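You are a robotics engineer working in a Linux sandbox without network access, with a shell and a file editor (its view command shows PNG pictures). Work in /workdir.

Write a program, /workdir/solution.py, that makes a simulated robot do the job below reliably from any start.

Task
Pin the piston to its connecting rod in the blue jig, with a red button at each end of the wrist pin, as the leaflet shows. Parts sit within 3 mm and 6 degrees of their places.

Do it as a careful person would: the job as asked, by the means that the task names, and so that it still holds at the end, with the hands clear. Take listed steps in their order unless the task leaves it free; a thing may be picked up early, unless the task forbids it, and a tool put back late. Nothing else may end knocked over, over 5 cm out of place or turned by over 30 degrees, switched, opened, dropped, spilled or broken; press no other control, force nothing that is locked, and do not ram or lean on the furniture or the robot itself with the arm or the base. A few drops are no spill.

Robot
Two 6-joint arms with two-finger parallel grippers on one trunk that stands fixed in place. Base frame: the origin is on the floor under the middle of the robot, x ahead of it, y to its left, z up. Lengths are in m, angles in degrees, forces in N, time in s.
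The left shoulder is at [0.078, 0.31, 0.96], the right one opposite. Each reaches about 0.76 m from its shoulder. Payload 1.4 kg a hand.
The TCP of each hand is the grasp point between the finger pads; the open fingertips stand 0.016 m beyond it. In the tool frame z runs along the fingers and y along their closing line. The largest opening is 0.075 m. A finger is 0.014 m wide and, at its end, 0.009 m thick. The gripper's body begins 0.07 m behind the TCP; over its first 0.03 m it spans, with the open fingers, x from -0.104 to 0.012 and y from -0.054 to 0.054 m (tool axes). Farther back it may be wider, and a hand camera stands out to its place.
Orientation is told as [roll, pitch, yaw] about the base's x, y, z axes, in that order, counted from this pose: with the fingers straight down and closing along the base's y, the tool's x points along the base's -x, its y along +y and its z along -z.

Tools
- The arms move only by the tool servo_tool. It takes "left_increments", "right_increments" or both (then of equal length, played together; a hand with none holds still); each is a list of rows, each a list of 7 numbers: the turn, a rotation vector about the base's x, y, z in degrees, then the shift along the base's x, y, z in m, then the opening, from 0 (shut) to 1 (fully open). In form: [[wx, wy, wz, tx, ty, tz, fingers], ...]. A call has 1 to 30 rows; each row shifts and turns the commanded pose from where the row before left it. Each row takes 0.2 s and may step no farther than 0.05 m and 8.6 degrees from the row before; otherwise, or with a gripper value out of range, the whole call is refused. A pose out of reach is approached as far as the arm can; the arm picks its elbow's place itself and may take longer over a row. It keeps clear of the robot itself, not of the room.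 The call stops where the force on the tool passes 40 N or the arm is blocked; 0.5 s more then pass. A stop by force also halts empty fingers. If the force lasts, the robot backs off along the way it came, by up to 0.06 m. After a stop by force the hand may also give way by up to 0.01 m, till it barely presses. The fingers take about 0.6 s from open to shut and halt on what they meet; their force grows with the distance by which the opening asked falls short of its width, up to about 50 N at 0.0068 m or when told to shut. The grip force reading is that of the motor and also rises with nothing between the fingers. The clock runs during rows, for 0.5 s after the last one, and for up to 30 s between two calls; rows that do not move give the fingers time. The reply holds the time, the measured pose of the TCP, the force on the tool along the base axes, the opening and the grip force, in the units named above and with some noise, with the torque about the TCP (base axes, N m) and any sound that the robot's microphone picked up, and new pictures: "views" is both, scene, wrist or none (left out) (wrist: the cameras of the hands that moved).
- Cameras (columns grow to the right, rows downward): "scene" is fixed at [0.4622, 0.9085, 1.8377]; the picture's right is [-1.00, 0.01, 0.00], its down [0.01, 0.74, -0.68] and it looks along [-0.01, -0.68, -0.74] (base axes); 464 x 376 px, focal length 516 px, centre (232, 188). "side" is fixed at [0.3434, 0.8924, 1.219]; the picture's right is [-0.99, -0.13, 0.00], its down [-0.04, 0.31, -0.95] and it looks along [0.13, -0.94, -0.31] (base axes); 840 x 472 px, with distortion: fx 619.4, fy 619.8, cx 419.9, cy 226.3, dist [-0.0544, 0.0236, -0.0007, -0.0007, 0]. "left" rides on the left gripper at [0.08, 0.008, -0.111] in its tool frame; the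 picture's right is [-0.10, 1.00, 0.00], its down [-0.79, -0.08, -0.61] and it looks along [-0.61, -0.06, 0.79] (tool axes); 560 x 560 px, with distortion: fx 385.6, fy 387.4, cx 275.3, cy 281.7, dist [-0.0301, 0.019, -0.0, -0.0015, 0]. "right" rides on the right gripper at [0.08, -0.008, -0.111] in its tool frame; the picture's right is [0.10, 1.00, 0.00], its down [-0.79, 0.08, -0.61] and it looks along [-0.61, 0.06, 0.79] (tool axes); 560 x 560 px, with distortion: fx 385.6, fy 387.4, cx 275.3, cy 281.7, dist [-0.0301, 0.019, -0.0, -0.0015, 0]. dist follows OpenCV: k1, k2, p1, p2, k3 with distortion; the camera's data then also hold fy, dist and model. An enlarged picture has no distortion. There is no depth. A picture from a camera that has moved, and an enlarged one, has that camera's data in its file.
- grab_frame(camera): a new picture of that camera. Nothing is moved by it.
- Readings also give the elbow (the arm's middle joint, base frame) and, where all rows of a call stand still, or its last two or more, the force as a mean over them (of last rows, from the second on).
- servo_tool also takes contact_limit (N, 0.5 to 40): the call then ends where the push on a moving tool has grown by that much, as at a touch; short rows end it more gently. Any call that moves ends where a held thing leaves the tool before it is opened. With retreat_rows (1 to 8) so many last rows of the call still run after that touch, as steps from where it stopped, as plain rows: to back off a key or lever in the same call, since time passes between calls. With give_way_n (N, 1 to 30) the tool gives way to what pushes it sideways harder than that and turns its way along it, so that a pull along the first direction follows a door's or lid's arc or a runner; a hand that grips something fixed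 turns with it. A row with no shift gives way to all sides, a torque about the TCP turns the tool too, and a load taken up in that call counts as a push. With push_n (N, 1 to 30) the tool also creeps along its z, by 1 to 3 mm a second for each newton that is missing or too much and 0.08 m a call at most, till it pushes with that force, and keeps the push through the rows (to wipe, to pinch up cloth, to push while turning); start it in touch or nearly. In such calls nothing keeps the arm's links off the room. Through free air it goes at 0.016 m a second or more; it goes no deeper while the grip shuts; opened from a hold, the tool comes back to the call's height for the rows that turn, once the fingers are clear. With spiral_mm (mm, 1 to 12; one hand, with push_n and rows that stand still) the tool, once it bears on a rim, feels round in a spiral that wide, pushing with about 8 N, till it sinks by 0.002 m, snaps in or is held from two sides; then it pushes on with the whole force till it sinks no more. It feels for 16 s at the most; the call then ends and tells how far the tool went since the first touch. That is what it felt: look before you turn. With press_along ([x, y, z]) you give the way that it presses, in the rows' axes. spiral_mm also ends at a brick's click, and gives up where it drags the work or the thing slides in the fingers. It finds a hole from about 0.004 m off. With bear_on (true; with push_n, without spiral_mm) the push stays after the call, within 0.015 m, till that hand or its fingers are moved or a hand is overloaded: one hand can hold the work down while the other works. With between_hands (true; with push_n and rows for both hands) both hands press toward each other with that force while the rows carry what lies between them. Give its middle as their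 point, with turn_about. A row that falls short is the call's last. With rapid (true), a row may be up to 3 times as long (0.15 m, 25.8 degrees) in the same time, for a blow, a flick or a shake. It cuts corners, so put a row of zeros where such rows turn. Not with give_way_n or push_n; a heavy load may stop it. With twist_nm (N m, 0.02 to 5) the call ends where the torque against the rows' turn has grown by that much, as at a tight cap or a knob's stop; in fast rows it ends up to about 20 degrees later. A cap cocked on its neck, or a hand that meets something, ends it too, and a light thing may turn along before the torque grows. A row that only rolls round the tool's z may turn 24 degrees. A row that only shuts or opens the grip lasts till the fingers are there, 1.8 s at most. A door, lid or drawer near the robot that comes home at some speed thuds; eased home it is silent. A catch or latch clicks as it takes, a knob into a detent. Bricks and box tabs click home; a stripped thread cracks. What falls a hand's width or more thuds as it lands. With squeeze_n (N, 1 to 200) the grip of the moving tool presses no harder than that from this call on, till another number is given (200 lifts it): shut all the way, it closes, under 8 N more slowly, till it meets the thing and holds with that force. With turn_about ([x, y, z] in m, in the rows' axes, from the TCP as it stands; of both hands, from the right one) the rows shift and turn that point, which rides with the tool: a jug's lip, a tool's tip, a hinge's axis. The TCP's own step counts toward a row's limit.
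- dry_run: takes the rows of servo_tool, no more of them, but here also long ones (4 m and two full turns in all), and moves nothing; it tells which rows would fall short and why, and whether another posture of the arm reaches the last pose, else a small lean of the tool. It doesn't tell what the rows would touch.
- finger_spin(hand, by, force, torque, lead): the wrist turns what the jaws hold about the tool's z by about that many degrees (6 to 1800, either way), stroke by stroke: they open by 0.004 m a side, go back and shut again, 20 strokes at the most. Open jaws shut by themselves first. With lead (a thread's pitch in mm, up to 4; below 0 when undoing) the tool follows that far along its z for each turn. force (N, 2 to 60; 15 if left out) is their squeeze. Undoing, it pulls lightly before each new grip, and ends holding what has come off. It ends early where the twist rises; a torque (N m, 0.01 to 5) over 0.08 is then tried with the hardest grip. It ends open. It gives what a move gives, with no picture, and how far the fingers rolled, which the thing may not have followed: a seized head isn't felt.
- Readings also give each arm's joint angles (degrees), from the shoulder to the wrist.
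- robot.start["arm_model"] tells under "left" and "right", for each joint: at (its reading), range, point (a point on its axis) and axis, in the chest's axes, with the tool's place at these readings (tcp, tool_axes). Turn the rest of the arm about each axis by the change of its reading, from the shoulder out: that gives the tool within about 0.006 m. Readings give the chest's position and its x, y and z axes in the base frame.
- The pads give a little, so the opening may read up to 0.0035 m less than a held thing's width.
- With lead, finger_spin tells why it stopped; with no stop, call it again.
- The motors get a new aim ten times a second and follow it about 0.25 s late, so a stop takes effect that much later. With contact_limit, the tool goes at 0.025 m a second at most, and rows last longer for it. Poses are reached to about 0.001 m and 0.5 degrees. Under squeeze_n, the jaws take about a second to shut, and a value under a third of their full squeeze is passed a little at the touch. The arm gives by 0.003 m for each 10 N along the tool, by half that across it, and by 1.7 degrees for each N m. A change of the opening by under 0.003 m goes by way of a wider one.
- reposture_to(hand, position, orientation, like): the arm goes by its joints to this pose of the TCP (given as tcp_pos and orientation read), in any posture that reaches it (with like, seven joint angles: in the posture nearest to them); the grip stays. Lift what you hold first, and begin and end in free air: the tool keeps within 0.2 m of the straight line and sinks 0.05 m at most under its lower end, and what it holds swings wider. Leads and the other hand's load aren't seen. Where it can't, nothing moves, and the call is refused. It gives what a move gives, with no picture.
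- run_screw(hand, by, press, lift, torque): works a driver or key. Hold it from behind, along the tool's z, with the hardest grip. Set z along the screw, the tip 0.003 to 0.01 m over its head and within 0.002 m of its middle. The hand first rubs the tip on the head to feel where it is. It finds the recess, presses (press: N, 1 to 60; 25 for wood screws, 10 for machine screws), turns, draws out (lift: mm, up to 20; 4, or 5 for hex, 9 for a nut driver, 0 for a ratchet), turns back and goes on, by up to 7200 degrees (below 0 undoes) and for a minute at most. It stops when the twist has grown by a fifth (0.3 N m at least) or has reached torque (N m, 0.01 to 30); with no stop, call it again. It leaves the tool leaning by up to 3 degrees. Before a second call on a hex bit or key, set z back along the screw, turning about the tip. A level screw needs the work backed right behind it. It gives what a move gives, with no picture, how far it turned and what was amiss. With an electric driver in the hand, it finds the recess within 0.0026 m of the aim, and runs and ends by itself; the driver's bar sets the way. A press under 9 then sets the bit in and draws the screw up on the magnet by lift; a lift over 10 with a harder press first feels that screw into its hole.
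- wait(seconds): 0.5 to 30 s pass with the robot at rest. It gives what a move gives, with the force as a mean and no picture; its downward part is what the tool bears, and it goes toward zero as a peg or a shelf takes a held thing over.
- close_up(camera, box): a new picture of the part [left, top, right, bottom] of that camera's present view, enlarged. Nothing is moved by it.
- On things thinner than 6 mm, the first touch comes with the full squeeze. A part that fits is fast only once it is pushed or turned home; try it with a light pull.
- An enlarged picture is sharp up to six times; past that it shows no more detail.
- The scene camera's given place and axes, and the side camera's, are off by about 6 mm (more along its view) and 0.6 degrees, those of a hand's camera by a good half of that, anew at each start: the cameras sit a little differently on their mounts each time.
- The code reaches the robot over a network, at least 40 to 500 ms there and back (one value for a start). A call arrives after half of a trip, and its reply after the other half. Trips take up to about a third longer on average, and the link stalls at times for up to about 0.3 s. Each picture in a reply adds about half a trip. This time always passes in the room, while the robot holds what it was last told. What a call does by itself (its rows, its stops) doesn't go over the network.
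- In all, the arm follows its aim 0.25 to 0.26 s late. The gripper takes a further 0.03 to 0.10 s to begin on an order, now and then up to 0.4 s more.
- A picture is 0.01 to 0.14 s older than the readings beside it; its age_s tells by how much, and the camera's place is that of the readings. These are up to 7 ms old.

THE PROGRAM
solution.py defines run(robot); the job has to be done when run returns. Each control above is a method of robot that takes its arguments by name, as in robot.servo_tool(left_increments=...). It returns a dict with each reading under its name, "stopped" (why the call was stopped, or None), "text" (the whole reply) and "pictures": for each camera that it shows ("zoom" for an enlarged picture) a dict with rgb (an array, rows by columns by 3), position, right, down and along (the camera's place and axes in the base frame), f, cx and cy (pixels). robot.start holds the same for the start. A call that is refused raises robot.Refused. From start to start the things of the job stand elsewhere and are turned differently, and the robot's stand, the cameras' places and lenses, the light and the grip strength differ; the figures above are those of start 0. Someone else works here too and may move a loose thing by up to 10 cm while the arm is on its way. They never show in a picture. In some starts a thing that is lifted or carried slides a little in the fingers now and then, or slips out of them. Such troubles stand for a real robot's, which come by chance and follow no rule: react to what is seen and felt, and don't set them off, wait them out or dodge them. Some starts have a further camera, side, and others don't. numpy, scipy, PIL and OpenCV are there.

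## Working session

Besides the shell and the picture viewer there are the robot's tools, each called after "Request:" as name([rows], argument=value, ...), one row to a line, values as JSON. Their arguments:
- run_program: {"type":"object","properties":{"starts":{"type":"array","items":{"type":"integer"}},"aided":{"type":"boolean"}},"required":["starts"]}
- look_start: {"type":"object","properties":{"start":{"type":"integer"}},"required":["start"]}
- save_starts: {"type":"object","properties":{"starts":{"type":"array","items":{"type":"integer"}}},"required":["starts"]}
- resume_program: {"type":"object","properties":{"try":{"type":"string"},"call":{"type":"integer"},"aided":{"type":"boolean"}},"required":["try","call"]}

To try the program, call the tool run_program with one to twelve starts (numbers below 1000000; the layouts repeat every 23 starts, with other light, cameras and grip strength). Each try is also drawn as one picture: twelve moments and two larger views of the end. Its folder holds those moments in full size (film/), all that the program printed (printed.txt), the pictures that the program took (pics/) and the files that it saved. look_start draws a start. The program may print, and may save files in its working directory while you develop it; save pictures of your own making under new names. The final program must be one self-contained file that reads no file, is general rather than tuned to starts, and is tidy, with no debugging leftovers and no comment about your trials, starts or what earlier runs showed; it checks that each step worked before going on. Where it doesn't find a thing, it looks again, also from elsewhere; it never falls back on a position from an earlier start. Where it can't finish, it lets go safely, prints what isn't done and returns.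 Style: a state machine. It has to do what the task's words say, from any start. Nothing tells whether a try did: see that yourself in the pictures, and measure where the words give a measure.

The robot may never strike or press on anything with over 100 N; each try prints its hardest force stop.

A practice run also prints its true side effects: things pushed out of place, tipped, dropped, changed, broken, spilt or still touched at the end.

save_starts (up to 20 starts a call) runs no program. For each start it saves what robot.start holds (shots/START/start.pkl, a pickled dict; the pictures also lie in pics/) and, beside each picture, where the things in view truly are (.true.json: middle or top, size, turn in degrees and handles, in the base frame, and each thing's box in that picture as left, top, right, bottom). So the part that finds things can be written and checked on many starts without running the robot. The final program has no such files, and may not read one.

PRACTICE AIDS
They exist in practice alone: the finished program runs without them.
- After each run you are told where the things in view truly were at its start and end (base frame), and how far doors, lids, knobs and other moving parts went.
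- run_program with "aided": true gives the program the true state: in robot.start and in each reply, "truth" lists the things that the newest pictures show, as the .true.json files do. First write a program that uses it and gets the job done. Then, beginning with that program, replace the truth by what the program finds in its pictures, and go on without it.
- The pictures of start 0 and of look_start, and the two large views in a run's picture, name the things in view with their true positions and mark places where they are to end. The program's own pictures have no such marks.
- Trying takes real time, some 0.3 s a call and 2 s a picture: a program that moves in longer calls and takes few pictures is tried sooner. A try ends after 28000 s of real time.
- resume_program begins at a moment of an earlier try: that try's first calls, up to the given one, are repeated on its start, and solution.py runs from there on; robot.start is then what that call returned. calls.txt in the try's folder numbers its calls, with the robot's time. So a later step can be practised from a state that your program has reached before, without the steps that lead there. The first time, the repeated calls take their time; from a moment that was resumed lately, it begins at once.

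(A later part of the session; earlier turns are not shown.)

```bash
cd /workdir; cat src/60_plan.py
```

```text
# ---------------------------------------------------------------- grips and routes

class Grip:
    """The hand's pose in a thing's frame, and the thing's width between the fingers (mm)."""

    def __init__(self, T, width, cost=0.0):
        self.T, self.width, self.cost = T, width, cost
        self.opening = min(round(width + 16), FULL_OPENING)


def pinch(contact, closing, pointing, depth, width, cost):
    """The grip whose fingertips reach depth beyond a point midway between the pads."""
    return Grip(pose((contact + (depth - 16) * pointing) * MM, np.c_[np.cross(closing, pointing), closing, pointing]), width, cost)


def fan(contact, closing, depth, width, slants, cost=0.0):
    """Grips from above, slanted about the closing line, with the hand either way round."""
    return [pinch(np.array(contact), g * closing, turn(closing, a) @ -Z, depth, width, cost + (a / 60) ** 2) for a in slants for g in (1, -1)]


def plug_grips(lowest):
    """Grips on a round part that leave it free below the level lowest."""
    grips = []
    for a in (0, 15, 25, 35, 45, 55, 65, 75, 90):
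        s, c = np.sin(np.radians(a)), np.cos(np.radians(a))
        depth = np.clip(7 * c / max(s, 0.1), 6, 12)
        grips += fan((0, 0, lowest + depth * c + 7 * s), Y, depth, 23.3, [a])
    return grips


def slants(most):
    return np.arange(-most, most + 1, 10)


def encloses(kind, grip):
    """Whether the hand fits round the thing."""
    balls = hand_balls(round(grip.width + 5))
    return (kind.shape.distance(apply(grip.T, balls[:, :3])) > balls[:, 3] - 0.5 * MM).all()


GRIPS = {BUTTON: plug_grips(-1.5), PIN: plug_grips(11),
         PISTON: fan((-9.5, 0, 26), X, 12, 57.4, slants(60)) + fan((2, 0, 43), Y, 7, 38.2, range(-40, 71, 10), 4),
         ROD: fan((90, 0, 2), Y, 8, 24.7, slants(50)) + fan((70, 0, 2), Y, 8, 23, slants(50), 2)
         + [grip for g in (1, -1) for grip in fan((149.2, -42 * g, 4.5), X, 7, 49.6, g * np.array([0, 10, 20, 30, 35, 40, 50]), 3)]}
LYING = [(turn(Y, 90), yaws(180, 30), 4)]
PARKING = {BUTTON: [(FLAT, [0], 0), (turn(Y, 15), yaws(360, 45), 2)] + LYING, PIN: [(FLAT, [0], 0)] + LYING,
           PISTON: [(turn(X, roll), yaws(360, 30), roll > 0) for roll in (0, 65, 90, 115)], ROD: [(FLAT, yaws(360, 20), 0)]}
HOVER = 0.05


def nearest(kind, T, goal):
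    """The pose that looks the same as goal and is turned least from T."""
    if len(kind.twins) > 2:
        return pose(goal[:3, 3], swing(T[:3, 2], np.sign(T[:3, 2] @ goal[:3, 2]) * goal[:3, 2]) @ T[:3, :3])
    return max(goal @ kind.twins, key=lambda twin: np.trace(twin.T[:3, :3] @ T[:3, :3]))


def backed(T, distance):
    """A hand's pose drawn back and up."""
    return moved(T, distance * unit(Z - T[:3, 2]))


def overlap(balls, others):
    """The least distance between two sets of balls."""
    return (cdist(balls[:, :3], others[:, :3]) - balls[:, 3:] - others[:, 3]).min()


class Planner:
    """Chooses grips, places to change grip, places to look from and ways between them."""

    def __init__(self, world):
        self.world = world

    def clearance(self, balls, skip=()):
        """How far the balls stay from the table and from what stands on it."""
        points, radii = balls[:, :3], balls[:, 3]
        least = (np.minimum(points[:, 2] - TABLE + 0.002, self.world.ground.distance(points)) - radii).min()
        for thing in self.world.things:
            near = np.linalg.norm(points - apply(thing.T, thing.shape.middle), axis=1) - radii < thing.shape.radius + min(least, 0.04)
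            if near.any() and thing not in skip:
                least = min(least, (thing.distance(points[near]) - radii[near]).min())
        return least

    def bulk(self, arm, q):
        """Balls on the arm and on what it holds."""
        if arm.held is None:
            return arm.balls(q)
        corners = arm.held.shape.corners
        corners = apply(arm.pose_at(q) @ arm.held.value, corners[::1 + len(corners) // 70])
        return np.vstack([np.c_[corners, np.zeros(len(corners))], arm.balls(q)])

    # ------------------------------------------------------------ from grip to grip

    def parking(self, thing):
        """Poses on bare table in which the thing could be put down, with their costs."""
        kind, ground = thing.kind, self.world.ground
        free = ground.bare & ground.open & ~ground.footprints([t for t in self.world.things if t is not thing])
        room = ndimage.distance_transform_edt(np.pad(free, 1))[1:-1, 1:-1] * CELL
        cells, spots = lattice(*REGION, CELL, TABLE), []
        ease = np.minimum(room.ravel() - min(kind.shape.radius, 0.06), 0.06) - 0.1 * abs(cells[:, 0] - 0.42) - 0.03 * abs(cells[:, 1])
        ease[(room.ravel() < min(kind.shape.radius, 0.045) + 0.02) | (cells[:, 0] > 0.66)] = -np.inf
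        while len(spots) < 14 and ease.max() > -np.inf:
            spots.append(cells[ease.argmax()])
            ease[np.linalg.norm(cells - spots[-1], axis=1) < 0.07] = -np.inf
        stops, corners = [], kind.shape.corners[::1 + len(kind.shape.corners) // 60]
        for spot, (rest, turns, cost) in itertools.product(spots, PARKING[kind]):
            for yaw in turns:
                R = turn(Z, yaw) @ rest
                T = pose(spot - R @ kind.shape.middle * [1, 1, 0] + kind.height(R) * Z, R)
                margin = ground.read(room, apply(T, corners)).min()
                if margin > 0.018:
                    stops.append((T, cost + 60 * max(0.05 - margin, 0)))
        return stops

    def cramp(self, arm, thing, T, width, shifts):
        """The cost of having the hand at T and at some shifts from it, for want of room."""
        q, margins = arm.solve(np.array([backed(T, d) for d in (HOVER, 0.02, 0.01)] + [moved(T, shift) for shift in shifts]))
        if margins.min() < 2:
            return np.inf
        least = min(self.clearance(arm.balls(joints, width), [thing]) - spare for joints, spare in zip(q, [0.008, 0.003, 0, 0, 0]))
        return np.inf if least < -0.002 else 6 * ramp(least, 0.008, -0.002) ** 2 + 6 * ramp(margins[3], 14, 2) ** 2

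    def route(self, thing, goal, entry, shunned=()):
        """The easiest legs (arm, grip, pose taken at, pose left at) that bring a thing to its goal.

        It comes in from the shift entry. If an arm holds it, the first leg keeps that grip."""
        arms, kind, grips = self.world.arms, thing.kind, [grip for grip in GRIPS[thing.kind] if encloses(thing.kind, grip)]
        holder = next((arm for arm in arms if arm.held is thing), None)
        if holder:
            grips.append(Grip(inv(thing.value), holder.width))
        poses, fees = (np.array(column) for column in zip((thing.T, 0), (goal, 0), *self.parking(thing)))
        hands = kind.twins @ np.array([grip.T for grip in grips])[:, None]
        margins = np.array([[arm.solve(T @ hands)[1] for arm in arms] for T in poses])
        slope = (poses[:, None, None, 2] * hands[..., 2]).sum(-1)
        costs = 4 * ramp(margins, 20, 3) ** 2 + np.array([grip.cost for grip in grips])[:, None] + fees[:, None, None, None]
        costs[(margins < 3) | (slope[:, None] > -0.3)] = np.inf
        if kind is ROD:  # its eye is hard to watch for a camera that looks along it from behind, or past an arm that reaches across
            across = np.array([(arm.chain.points[0] - goal[:3, 3]) @ goal[:3, 0] < 0 for arm in arms])
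            costs[1] += 15 * (hands[..., 0, 2] < -0.57) + 10 * across[:, None, None]
        checked = np.zeros(costs.shape, bool)
        if holder:
            costs[:, :, -1] += np.where(np.array(arms) == holder, 0, np.inf)[:, None]
            costs[0], checked[0] = np.inf, True
            costs[0, arms.index(holder), -1, 0] = 0
        for arm, T in shunned:
            costs[0, arms.index(arm)] += 4 * (np.abs(thing.T @ hands - T).max((2, 3)) < 0.2)
        best = costs.min(3).reshape(len(poses), -1)
        for _ in range(3000):
            legs = self.cheapest(best, bool(holder))
            visits = [(stop, *divmod(hold, len(grips))) for start, end, hold in legs for stop in (start, end)]
            visits = [(*visit, costs[visit].argmin()) for visit in visits]
            fresh = [visit for visit in visits if not checked[visit]]
            if not fresh:
                return [(arms[a], grips[g], poses[i] @ kind.twins[k], poses[j] @ kind.twins[m])
                        for (i, a, g, k), (j, _, _, m) in zip(visits[::2], visits[1::2])]
            for visit in fresh:
                stop, a, g, k = visit
                width, shifts = (grips[g].width + 10, [entry, 0 * Z]) if stop == 1 else (grips[g].opening, [0 * Z])
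                T = poses[stop] @ hands[g, k]
                q = arms[a].solve(T)[0]
                sag = arms[a].sag(q, arms[a].give(q, kind.weight * Z, apply(inv(hands[g, k]), kind.balance)))
                costs[visit] += self.cramp(arms[a], thing, T, width, shifts) + 6 * ramp(sag, 0.048, 0.064) ** 2
                checked[visit], best[stop, a * len(grips) + g] = True, costs[stop, a, g].min()
        raise Setback(f'no way was found to bring the {kind.name} to its place')

    @staticmethod
    def cheapest(costs, held):
        """Legs (from stop, to stop, hold) from stop 0 to stop 1, given the cost of each hold at each stop."""
        reached, history, totals = np.r_[0, np.full(len(costs) - 1, np.inf)], [], []
        for _ in range(5):
            taking = reached[:, None] + costs
            leaving = taking.min(0) + costs + 6
            history.append((taking, leaving))
            reached = leaving.min(1)
            totals.append(reached[1])
            reached[:2] = np.inf
            if min(totals) < reached.min(initial=np.inf) + 6:
                break
        if min(totals) == np.inf:
            raise Setback('no grip that is within reach leads to the jig')
        legs, end = [], 1
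        for taking, leaving in history[np.argmin(totals)::-1]:
            hold = leaving[end].argmin()
            legs.insert(0, (taking[:, hold].argmin(), end, hold))
            end = legs[0][0]
        return legs

    # ------------------------------------------------------------ from place to place

    def way(self, arm, goal):
        """Joint positions that lead to goal, and by how much they fall short of the room wanted."""
        other, ends, options = self.world.other(arm), np.array([arm.q, goal]), [[goal]]
        poses = [arm.pose_at(q) for q in ends]
        tucked = arm.solve(stance(arm, *REST))[0] * [0, 1, 1, 1, 1, 0]
        for rise in (0.03, 0.07, 0.12, 0.18):
            top = max(T[2, 3] for T in poses) + rise - 0.03
            raised, margins = arm.solve(np.array([moved(T, np.clip(top - T[2, 3], rise / 2, 0.16) * Z) for T in poses]))
            first, last = np.where(margins[:, None] > 2, raised, ends)
            options += [[first, last, goal], [first, *(tucked + q * [1, 0, 0, 0, 0, 0] for q in ends), last, goal]]
        blocker, outcomes = self.bulk(other, other.q), []

        def room(q):
            balls = self.bulk(arm, q)
            return min(self.clearance(balls, [arm.held]), overlap(balls, blocker) - 0.035)

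        spare = np.array([room(arm.q), max(room(goal), 0)])
        for stations in sorted(options, key=len):
            stations, lack = np.array([arm.q, *stations]), 0.005 * (len(stations) > 3)
            path = np.vstack([np.linspace(a, b, 2 + int(abs(b - a).max() / 0.06))[1:] for a, b in zip(stations, stations[1:])])
            for q in path:
                wanted = min(0.028, *(spare - 0.003 + 0.06 * abs(q - ends).max(1)))
                lack = max(lack, wanted - room(q))
                if lack > min([0.05] + [o[1] for o in outcomes]):
                    break
            outcomes.append((list(stations[1:]), lack))
            if lack <= 0.001 + 0.004 * (len(stations) > 4):
                break
        return min(outcomes, key=lambda outcome: outcome[1])

    def lookout(self, arm, points, busy, shunned, best_dip):
        """Joint positions from which the arm's camera sees the points well, beside the other arm's busy positions."""
        other, focus = self.world.other(arm), points.mean(0)
        blockers = [self.bulk(other, q) for q in busy]
        screens = [Node(pose(), Balls(other.balls(q)[-62:])) for q in busy] + [Node(other.pose_at(q), other.hand.shape) for q in busy]
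        screens += [thing for thing in self.world.things if thing is not other.held]
        spots = np.array(list(itertools.product(yaws(360, 15), (22, 32, 44, 58), (0.24, 0.29, 0.36, 0.45, 0.55))))
        sights = np.array([turn(Z, course) @ turn(Y, dip) @ X for course, dip, _ in spots])
        poses = np.array([tool((0, 0, 0), course, dip - 70) for course, dip, _ in spots])
        eyes = focus - sights * spots[:, 2:]
        poses[:, :3, 3] = eyes - poses[:, :3, :3] @ arm.camera.value[:3, 3]
        joints, margins = arm.solve(poses)
        costs = 4 * spots[:, 2] + abs(spots[:, 1] - best_dip) / 80 + ramp(margins, 15, 4) + 0.15 * abs(joints - arm.q).max(1)
        costs[margins < 4] = np.inf
        for eye in [apply(other.pose_at(busy[-1]), other.camera.value[:3, 3]), *shunned]:
            costs += 2.5 * (sights @ unit(focus - eye)) ** 2
        best, choice = np.inf, None
        for i in np.argsort(costs):
            if costs[i] >= best:
                break
            balls = arm.balls(joints[i], FULL_OPENING)
            if self.clearance(balls) > 0.03 and min(overlap(balls, blocker) for blocker in blockers) > 0.09:
                line = np.linspace(eyes[i], focus, 12)[:-2]
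                hidden = np.any([screen.hides(points, eyes[i], 0.0) for screen in screens], 0).mean()
                cost = costs[i] + 3 * hidden + 3 * (self.world.ground.distance(line).min() < 0.005)
                if cost < best:
                    best, choice = cost, joints[i]
        return choice
```

```bash
cd /workdir; ls runs/047_start237 | head -30; ls runs/047_start237/pics | wc -l; ls runs/046_start230 | head -20; ls runs/046_start230/pics | tail -5; cat runs/047_start235/log.txt | awk '/^== /{st=$2; step=$NF} { if (st=="check" && step==3) print }' | cut -c1-220; echo; awk '/^== /{st=$2; step=$NF} { if (st=="check" && step==3) print }' runs/047_start245/log.txt | cut -c1-200; du -sh runs; df -h . | tail -1
```

```text
calls.txt
cp_0.pkl
cp_106.pkl
cp_118.pkl
cp_124.pkl
cp_126.pkl
cp_136.pkl
cp_137.pkl
cp_151.pkl
cp_163.pkl
cp_172.pkl
cp_174.pkl
cp_187.pkl
cp_188.pkl
cp_193.pkl
cp_195.pkl
cp_232.pkl
cp_266.pkl
cp_300.pkl
cp_334.pkl
cp_367.pkl
cp_38.pkl
cp_401.pkl
cp_434.pkl
cp_468.pkl
cp_48.pkl
cp_49.pkl
cp_501.pkl
cp_64.pkl
cp_73.pkl
0
calls.txt
cp_0.pkl
cp_104.pkl
cp_105.pkl
cp_118.pkl
cp_130.pkl
cp_131.pkl
cp_142.pkl
cp_148.pkl
cp_154.pkl
cp_156.pkl
cp_164.pkl
cp_165.pkl
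cp_175.pkl
cp_176.pkl
cp_188.pkl
cp_203.pkl
cp_215.pkl
cp_217.pkl
cp_228.pkl
== check #327 t=1232 cpu=271 step 3
    offset depth 42.0 (mouth 82) aside [-0.  0.  0.] tilt 0.0
  look #329 1.0s rod0.79/0.2 pis0.78/1.1 pin0.72/1.0 
    offset depth 42.0 (mouth 82) aside [0.6 0.  0. ] tilt 0.2
== check #342 t=1274 cpu=274 step 3
    offset depth -0.0 (mouth 82) aside [ 0. -0.  0.] tilt 0.0
  look #344 1.2s rod0.79/0.2 pis0.78/1.3 
    offset depth -0.0 (mouth 82) aside [0.1 0.1 0. ] tilt 0.3

== check #339 t=1324 cpu=227 step 3
    offset depth -0.0 (mouth 82) aside [ 0. -0.  0.] tilt 0.0
  look #341 1.2s rod0.84/0.3 pis0.81/1.5 
    offset depth 0.0 (mouth 82) aside [-0.1  0.1  0. ] tilt 0.1
9.7G	runs
/dev/vda        252G   12G   70G  15% /ls: cannot access 'runs/047_start237/pics': No such file or directory
ls: cannot access 'runs/046_start230/pics': No such file or directory
```

```bash
cd /workdir; grep -nE "^==|>>|!!|LOST|DROP|MODE" runs/047_start237/log.txt | sed -n '1,200p' | awk '/DROP/{p=NR} {a[NR]=$0} END{for(i=p-5;i<=p+8;i++) print a[i]}'; echo; grep -nE "^==|>>|!!|LOST|DROP|MODE" runs/047_start248/log.txt | awk '/DROP/{p=NR} {a[NR]=$0} END{for(i=p-5;i<=p+8;i++) print a[i]}'; ls runs/047_start237 | tr '\n' ' ' | cut -c1-1500; sed -n 185,200p runs/047_start237/calls.txt | cut -c1-200
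```

```text
162:== check #172 t=586 cpu=139 step 2
165:== choose #174 t=586 cpu=141 step 3
166:== fetch #174 t=586 cpu=141 step 3
179:== carry #187 t=640 cpu=146 step 3
182:== present #188 t=640 cpu=147 step 3
185:  DROP at [556.2 182.1 912.4]
186:  >> Setback: test drop.
187:== recover #193 t=665 cpu=148 step 3
190:== survey #195 t=673 cpu=149 step 3
218:== choose #232 t=813 cpu=199 step 3
219:  >> Setback: no pin was found.
220:== recover #232 t=813 cpu=199 step 3
221:== survey #232 t=813 cpu=199 step 3
247:== choose #266 t=962 cpu=251 step 3

292:== check #302 t=988 cpu=210 step 3
296:== choose #304 t=988 cpu=213 step 4
297:== fetch #304 t=988 cpu=213 step 4
307:== carry #316 t=1034 cpu=218 step 4
310:== present #317 t=1034 cpu=220 step 4
313:  DROP at [556.6 118.8 890.4]
314:  >> Setback: test drop.
315:== recover #322 t=1060 cpu=220 step 4
318:== survey #324 t=1068 cpu=220 step 4
348:== choose #363 t=1210 cpu=314 step 4
349:  >> Setback: no button was found.
350:== recover #363 t=1210 cpu=314 step 4
351:== survey #363 t=1210 cpu=314 step 4
377:== choose #397 t=1361 cpu=396 step 4
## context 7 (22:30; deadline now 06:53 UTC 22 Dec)
046 (unaided dev) 12/12. 047 = drop tests (dev/s25.py + dev/ticket.txt). src backups dev/src_046.
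calls.txt cp_0.pkl cp_106.pkl cp_118.pkl cp_124.pkl cp_126.pkl cp_136.pkl cp_137.pkl cp_151.pkl cp_163.pkl cp_172.pkl cp_174.pkl cp_187.pkl cp_188.pkl cp_193.pkl cp_195.pkl cp_232.pkl cp_266.pkl cp_300.pkl cp_334.pkl cp_367.pkl cp_38.pkl cp_401.pkl cp_434.pkl cp_468.pkl cp_48.pkl cp_49.pkl cp_501.pkl cp_64.pkl cp_73.pkl cp_79.pkl cp_81.pkl cp_94.pkl cp_95.pkl film.png log.txt moves.txt printed.txt solution.py truth.json v038_0s.jpg v038_1s.jpg v038_2s.jpg v038_3s.jpg v038_4s.jpg v038_5s.jpg v038_6s.jpg v038_7s.jpg v038_8s.jpg v038_9s.jpg v042_0.jpg v044_0.jpg v046_0.jpg v049_0.jpg v059_0.jpg v059_1.jpg v061_0.jpg v061_1.jpg v064_0.jpg v064_1.jpg v067_0.jpg v067_1.jpg v070_0.jpg v070_1.jpg v073_0.jpg v073_1.jpg v076_0.jpg v076_1.jpg v081_0.jpg v081_1.jpg v088_0.jpg v090_0.jpg v092_0.jpg v095_0.jpg v101_0.jpg v101_1.jpg v103_0.jpg v103_1.jpg v106_0.jpg v106_1.jpg v109_0.jpg v109_1.jpg v112_0.jpg v112_1.jpg v115_0.jpg v115_1.jpg v118_0.jpg v118_1.jpg v121_0.jpg v121_1.jpg v126_0.jpg v126_1.jpg v129_0.jpg v131_0.jpg v133_0.jpg v137_0.jpg v146_0.jpg v146_1.jpg v148_0.jpg v148_1.jpg v151_0.jpg v151_1.jpg v154_0.jpg v154_1.jpg v157_0.jpg v157_1.jpg v160_0.jpg v160_1.jpg v163_0.jpg v163_1.jpg v166_0.jpg v166_1.jpg v169_0.jpg v169_1.jpg v174_0.jpg v174_1.jpg v180_0.jpg v182_0.jpg v184_0.jpg v188_0.jpg v232_0s.jpg v232_1s.jpg v232_2s.jpg v232_3s.jpg v232_4s.jpg v232_5s.jpg v232_6s.jpg v232_7s.jpg v232_8s.jpg v232_9s.jpg v266_0s.jpg v266_1s.jpg v266_2s.jpg v266_3s.jpg v266_4s.jpg v266_5
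185 632.2 s servo_tool
186 633.1 s servo_tool
187 639.8 s servo_tool
188 639.9 s grab_frame
189 647.3 s servo_tool
190 654.1 s servo_tool
191 660.8 s servo_tool
192 663.0 s servo_tool
193 664.6 s wait
194 666.9 s servo_tool
195 673.4 s servo_tool
196 675.0 s servo_tool
197 681.7 s servo_tool
198 688.3 s servo_tool
199 692.7 s servo_tool
200 699.4 s servo_tool
```

```bash
cd /workdir; cat src/30_fit.py
```

```text
# ---------------------------------------------------------------- pictures

class Node:
    """A pose told in its parent's frame, and the shape that rides on it."""

    def __init__(self, value, shape=None, parent=None):
        self.value, self.shape, self.parent, self.owner = value, shape, parent, self

    @property
    def local(self):
        return self.owner.value

    def under(self, parent):
        """A node with another parent that goes on sharing this one's value."""
        twin = copy.copy(self)
        twin.parent = parent
        return twin

    @property
    def T(self):
        return self.local if self.parent is None else self.parent.T @ self.local

    @property
    def p(self):
        return self.T[:3, 3]

    def chain(self):
        return [self] + ([] if self.parent is None else self.parent.chain())

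    def step(self, change):
        self.value = moved(self.value, change)

    def towards(self, value):
        return gap(self.value, value)

    def slopes(self, points, directions):
        """How far points that ride on this node go along the directions for each part of a step."""
        axes = np.eye(3) if self.parent is None else self.parent.T[:3, :3]
        return np.hstack([directions @ axes, np.cross(points - self.p, directions) @ axes])

    def frozen(self):
        return Node(self.T, self.shape)

    def distance(self, points):
        return self.shape.distance(apply(inv(self.T), points))

    def hides(self, points, eye, skin=None):
        back = inv(self.T)
        return self.shape.hides(apply(back, points), apply(back, eye), self.shape.skin if skin is None else skin)


def ramp(x, zero, one):
    return np.clip((x - zero) / (one - zero), 0, 1)


def remembered(method):
    def recall(self, key):
        if (method, key) not in self.memory:
            self.memory[method, key] = method(self, key).astype(np.float16)
        return self.memory[method, key]
    return recall


class View:
    """An undistorted picture, the node of the camera that took it, and the arms that stood in its way."""

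    def __init__(self, picture, camera, screens=(), tint=None, zone=(np.zeros(3), np.inf)):
        self.camera, self.screens, self.rgb = camera, list(screens), np.ascontiguousarray(picture['rgb'])
        self.zone = zone  # the ball within which edges are matched
        if tint is not None:
            self.tint = tint
        self.f, self.centre = picture['f'], np.array([picture['cx'], picture['cy']]) - 0.5
        if 'dist' in picture:
            K = np.array([[self.f, 0, self.centre[0]], [0, picture['fy'], self.centre[1]], [0, 0, 1]])
            square = K.copy()
            square[1, 1] = self.f
            self.rgb = cv2.undistort(self.rgb, K, np.array(picture['dist'], float), None, square)
        self.size = np.array(self.rgb.shape[1::-1])
        self.memory, self.unexplained = {}, np.ones(self.rgb.shape[:2], np.float32)

    def without(self, bodies):
        """The same view with the edges of known bodies muted."""
        twin = copy.copy(self)
        twin.memory, twin.unexplained = {}, self.unexplained.copy()
        for body in bodies:
            outline = Outline(self, body, bodies, 1000)
            for pixel in np.rint(outline.pixels).astype(int).tolist():
                cv2.circle(twin.unexplained, pixel, round(4 * outline.grain), 0, -1)
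        return twin

    def project(self, points):
        q = apply(inv(self.camera.T), points)
        return self.centre + self.f * q[..., :2] / np.maximum(q[..., 2:], 1e-3)

    def slopes(self, points, directions):
        """How the points' pixels move along directions of the picture as the points move."""
        C = self.camera.T
        q = apply(inv(C), points)
        depth = np.maximum(q[:, 2:], 1e-3)
        return np.c_[directions, -(directions * q[:, :2] / depth).sum(1)] * self.f / depth @ C[:3, :3].T

    def inside(self, pixels, margin=3):
        return ((pixels >= margin) & (pixels <= self.size - 1 - margin)).all(-1)

    def sees(self, points, screens=()):
        seen = self.inside(self.project(points))
        for screen in (*self.screens, *screens):
            if seen.any():
                seen[seen] = ~screen.hides(points[seen], self.camera.p)
        return seen

    def smooth(self, scale, rows=slice(None), columns=slice(None)):
        return cv2.GaussianBlur(self.rgb[rows, columns].astype(np.float32), (0, 0), 0.6 * scale)

    def sample(self, image, pixels):
        cells = np.clip(np.rint(pixels), 0, self.size - 1).astype(int)
        return image[cells[..., 1], cells[..., 0]].astype(np.float32)

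    def tint(self):
        """The camera's colour cast, read from the grey gripper at the foot of a hand's picture."""
        w, h = self.size
        patch = np.log(self.smooth(2)[-h // 7:, w // 3:2 * w // 3] + 8)
        return np.median(-np.diff(patch).reshape(-1, 2), axis=0)

    @remembered
    def colour(self, name):
        """For each pixel, how well it has the named colour."""
        light = np.log(self.smooth(2) + 8)
        a, b = np.moveaxis(-np.diff(light) - self.tint, 2, 0)
        if name == 'red':
            return ramp(a - np.maximum(b, 0), 0.15, 0.35)
        if name == 'blue':
            return ramp(a + b, -0.15, -0.3)
        if name == 'grey':
            return ramp(a + b, 0.29, 0.21) * ramp(a + b, -0.3, -0.15) * ramp(abs(a), 0.22, 0.13)
        if name == 'wood':
            return ramp(np.hypot(a - 0.125, b - 0.2), 0.11, 0.07)
        bright = ramp(light[..., 1] - np.median(light[..., 1]), -0.8, -0.5)
        return bright * ramp(a + b, -0.25, -0.1) * ramp(a, 0.3, 0.22) * ramp(b, 0.5, 0.38)

    @remembered
    def edges(self, level):
        """For each of eight directions, how near each cell of level x level pixels is to an edge across it."""
        small = cv2.resize(self.smooth(max(level, 1.5)), None, fx=1 / level, fy=1 / level, interpolation=cv2.INTER_AREA)
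        gx, gy = (colour_step(cv2.Sobel(small, -1, *d) / 4, 2 * small) for d in ((1, 0), (0, 1)))
        xx, xy, yy = (gx * gx).sum(2), (gx * gy).sum(2), (gy * gy).sum(2)
        power, facing = xx + yy, np.arctan2(2 * xy, xx - yy)
        strength = power / (power + (0.05 * level ** 0.5) ** 2) * cv2.resize(self.unexplained, power.shape[::-1], interpolation=cv2.INTER_AREA)
        maps = []
        for k in range(8):
            m = (strength * np.maximum(np.cos(facing - k * np.pi / 4), 0) ** 1.5).astype(np.float32)
            maps.append(cv2.GaussianBlur(m, (0, 0), 0.7) - 0.8 * cv2.GaussianBlur(m, (0, 0), 5))
        return np.array(maps) / 0.5

    def evidence(self, level, pixels, normals):
        maps = self.edges(level)
        k = np.rint(np.arctan2(normals[..., 1], normals[..., 0]) * 8 / np.pi).astype(np.int32) % 8
        u, v = (np.clip((pixels[..., i] + 0.5) / level, 0, maps.shape[2 - i] - 1).astype(np.int32) for i in (0, 1))
        return maps.ravel()[(k * maps.shape[1] + v) * maps.shape[2] + u].astype(np.float32)


def colour_step(difference, total):
    """A change of colour relative to the brightness, with a change of hue counting more than one of shade."""
    step = difference / (total + 50) * 2
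    grey = step.mean(-1, keepdims=True)
    return np.concatenate([grey, 1.15 * (step - grey)], -1)


class Outline:
    """Evenly spaced points on those edges of a body that a view can see."""

    def __init__(self, view, body, screens=(), most=300):
        self.view, self.body = view, body
        S, T, eye = body.shape, body.T, view.camera.p
        chosen = S.facing(apply(inv(T), eye))
        ends = view.project(apply(T, np.stack([S.a[chosen], S.b[chosen]])))
        length = np.minimum(np.linalg.norm(ends[1] - ends[0], axis=1), 1500) + 1e-9
        total = np.cumsum(length)
        spacing = max(3, total[-1] / (6 * most))
        marks = np.arange(spacing / 2, total[-1], spacing)
        k = np.searchsorted(total, marks)
        edge, part = chosen[k], 1 - (total[k] - marks) / length[k]
        local = S.a[edge] + part[:, None] * (S.b - S.a)[edge]
        world = apply(T, local)
        keep = np.flatnonzero(view.inside(view.project(world)) & (np.linalg.norm(world - view.zone[0], axis=1) < view.zone[1]))
        share = len(keep) / max(len(world), 1)
        keep = keep[::1 + len(keep) // (2 * most)]
        keep = keep[~body.hides(world[keep], eye, 0.15 * MM)]
        exposed = len(keep)
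        for screen in (*view.screens, *screens):
            if screen is not body:
                keep = keep[~screen.hides(world[keep], eye)]
        self.share = share * len(keep) / max(exposed, 1)
        self.edge, self.part, self.local = edge[keep], part[keep], local[keep]
        self.pixels = view.project(world[keep])
        self.normal = unit((ends[1] - ends[0])[k[keep]])[:, ::-1] * [1, -1]
        self.grain = max(1.0, 0.4 * MM * view.f / np.linalg.norm(apply(T, S.middle) - eye))

    def __len__(self):
        return len(self.local)

    @property
    def points(self):
        return apply(self.body.T, self.local)

    def search(self, reach):
        """Find the picture's strongest edges within reach (pixels) across each point."""
        scale = 1 if reach <= 6 else 2 if reach <= 18 else 4
        n = int(np.ceil(reach / scale)) + 2
        offsets = np.arange(-n, n + 1) * float(scale)
        line = self.pixels[:, None] + offsets[:, None] * self.normal[:, None]
        along = scale * self.normal[:, None, ::-1] * [1, -1]
        low, high = np.maximum(self.pixels.min(0) - reach - 6 * scale, 0).astype(int), (self.pixels.max(0) + reach + 7 * scale).astype(int)
        patch = self.view.smooth(scale, slice(low[1], high[1]), slice(low[0], high[0]))
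        colour = sum(cv2.remap(patch, (line - low + k * along).astype(np.float32), None, cv2.INTER_LINEAR,
                               borderMode=cv2.BORDER_REPLICATE) for k in (-1.5, 0, 1.5)) / 3
        g = np.linalg.norm(colour_step(colour[:, 2:] - colour[:, :-2], colour[:, 2:] + colour[:, :-2]), axis=2)
        left, mid, right = g[:, :-2], g[:, 1:-1], g[:, 2:]
        peak = np.where((mid > left) & (mid >= right) & (mid > 0.025), mid, 0)
        best = np.argsort(-peak, 1)[:, :5]
        shift = 0.5 * (left - right) / np.minimum(left - 2 * mid + right, -1e-9)
        strength = np.take_along_axis(peak, best, 1)
        self.found = np.take_along_axis(offsets[2:-2] + scale * np.clip(shift, -0.5, 0.5), best, 1)
        self.strength = strength ** 2 / (strength ** 2 + 0.07 ** 2) * np.sqrt(strength / (strength[:, :1] + 1e-9))

    def misfit(self, width):
        """Each point's distance from the edge found for it, and its weight."""
        miss = self.found - ((self.view.project(self.points) - self.pixels) * self.normal).sum(1)[:, None]
        odds = self.strength * np.exp(-0.5 * (miss / width) ** 2)
        total = odds.sum(1)
        return (odds * miss).sum(1) / (total + 1e-9), total / (total + 0.15)

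    def agreement(self):
        """The share of the points that lie on an edge of the picture."""
        return float(self.misfit(0.9 * self.grain)[1].mean())


def agreement(outlines, doubt=0.0):
    shares = np.array([o.share for o in outlines])
    return float(shares @ [o.agreement() for o in outlines] / (shares.sum() + doubt)) if outlines else 0.0


# ---------------------------------------------------------------- what is known

class Belief:
    """A set of nodes with their joint covariance, corrected by laying shapes on the edges of pictures."""

    def __init__(self):
        self.nodes, self.P = [], np.zeros((0, 0))
        self.random = np.random.default_rng(0)

    def rows(self, node):
        i = self.nodes.index(node)
        return slice(6 * i, 6 * i + 6)

    def reset(self, node, cov):
        if node not in self.nodes:
            self.nodes.append(node)
            self.P = np.pad(self.P, (0, 6))
        self.loosen(node, cov, keep=0)

    def loosen(self, node, cov, keep=1.0):
        rows = self.rows(node)
        self.P[rows] *= np.reshape(keep, (-1, 1))
        self.P[:, rows] *= keep
        self.P[rows, rows] += cov

    def drop(self, node):
        if node in self.nodes:
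            self.P = np.delete(np.delete(self.P, self.rows(node), 0), self.rows(node), 1)
            self.nodes.remove(node)

    def save(self):
        return [node.value for node in self.nodes], self.P.copy()

    def extended(self, saved):
        """A saved state together with the nodes that have been added since."""
        values, P = self.save()
        P[:len(saved[1]), :len(saved[1])] = saved[1]
        return saved[0] + values[len(saved[0]):], P

    def restore(self, saved):
        self.P = saved[1].copy()
        for node, value in zip(self.nodes, saved[0]):
            node.value = value

    def slopes(self, body, observer, points, directions):
        """How far points of a body go along the directions, as seen from the observer, with each unknown."""
        J = np.zeros((len(points), len(self.P)))
        for sign, start in ((1, body), (-1, observer)):
            for node in start.chain():
                if node.owner in self.nodes:
                    J[:, self.rows(node.owner)] += sign * node.slopes(points, directions)
        return J

    def pixel_slopes(self, outline, directions):
        points = outline.points
        return self.slopes(outline.body, outline.view.camera, points, outline.view.slopes(points, directions))

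    def shift(self, change):
        for node, step in zip(self.nodes, change.reshape(-1, 6)):
            node.step(step)

    def seed(self, outlines):
        """Try many states within the uncertainty and go to the one whose outlines meet most edges."""
        root = np.linalg.cholesky(self.P)
        thin = [slice(None, None, 1 + len(o) // 90) for o in outlines]
        moves = [np.stack([self.pixel_slopes(o, np.tile(d, (len(o), 1)))[t] @ root for d in np.eye(2)], 1)
                 for o, t in zip(outlines, thin)]
        stacked = np.concatenate(moves).reshape(-1, len(root))
        powers, modes = np.linalg.eigh(stacked.T @ stacked / (len(stacked) / 2))
        sizes, modes = np.sqrt(np.maximum(powers[::-1][:8], 1e-12)), modes.T[::-1][:8]
        if sizes[0] < 1.5 * min(o.grain for o in outlines):
            return
        guesses, width = np.zeros((1, len(modes))), np.full(len(modes), 1.2)
        for count in (4000, 2000, 1000):
            level = int(np.clip(np.ceil((width * sizes).max() / 5), 2, 6))
            trials = guesses[self.random.integers(len(guesses), size=count)] + self.random.normal(0, width, (count, len(modes)))
            score = -0.003 * (trials ** 2).sum(1)
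            for o, t, move in zip(outlines, thin, moves):
                pixels = o.pixels[t] + np.einsum('kn,pcn->kpc', trials, move @ modes.T, optimize=True)
                score += o.view.evidence(level, pixels, o.normal[t]).mean(1) / len(outlines)
            guesses, width = trials[np.argsort(-score)[:12]], np.minimum(0.5 * width, 0.8 * level / sizes)
        self.shift(root @ modes.T @ guesses[0])

    def align(self, body, observer, T):
        """Go to the likeliest state in which the observer has the body at T."""
        corners = np.repeat(0.1 * np.eye(3), 3, 0)
        for _ in range(4):
            J = self.slopes(body, observer, apply(body.T, corners), np.tile(np.eye(3), (3, 1)))
            miss = (apply(observer.T @ T, corners[::3]) - apply(body.T, corners[::3])).ravel()
            self.shift(self.P @ J.T @ np.linalg.solve(J @ self.P @ J.T + (0.5 * MM) ** 2 * np.eye(9), miss))

    def fit(self, views, bodies, screens=(), reaches=(9, 5, 3), prior=None):
        """Correct the state till the bodies' edges lie on those of the views; returns their outlines.

        With prior, a saved state, the present one is only the place to start from."""
        def outlines(most):
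            return [o for o in (Outline(view, body, screens, most) for view in views for body in bodies) if len(o) >= 8]

        means, P = prior or self.save()
        H = info = np.linalg.inv(P)
        seen = [] if prior else outlines(150)
        if seen:
            self.seed(seen)
        for reach in reaches:
            seen = outlines(300 if reach == reaches[-1] else 150)
            for o in seen:
                o.search(reach * o.grain)
            slopes = [self.pixel_slopes(o, o.normal) for o in seen]
            for width in np.maximum(reach * np.array([0.45, 0.35, 0.27, 0.2]), 0.8):
                H, g = info.copy(), info @ np.concatenate([n.towards(m) for n, m in zip(self.nodes, means)])
                for o, J in zip(seen, slopes):
                    miss, weight = o.misfit(width * o.grain)
                    weight = weight / (o.grain ** 2 * (0.3 + 0.5 * width ** 2) * max(1, len(o) / 60))
                    H += J.T @ (J * weight[:, None])
                    g += J.T @ (weight * miss)
                self.shift(np.linalg.solve(H, g))
        self.P = np.linalg.inv(H)
        self.P = (self.P + self.P.T) / 2
        return seen
```

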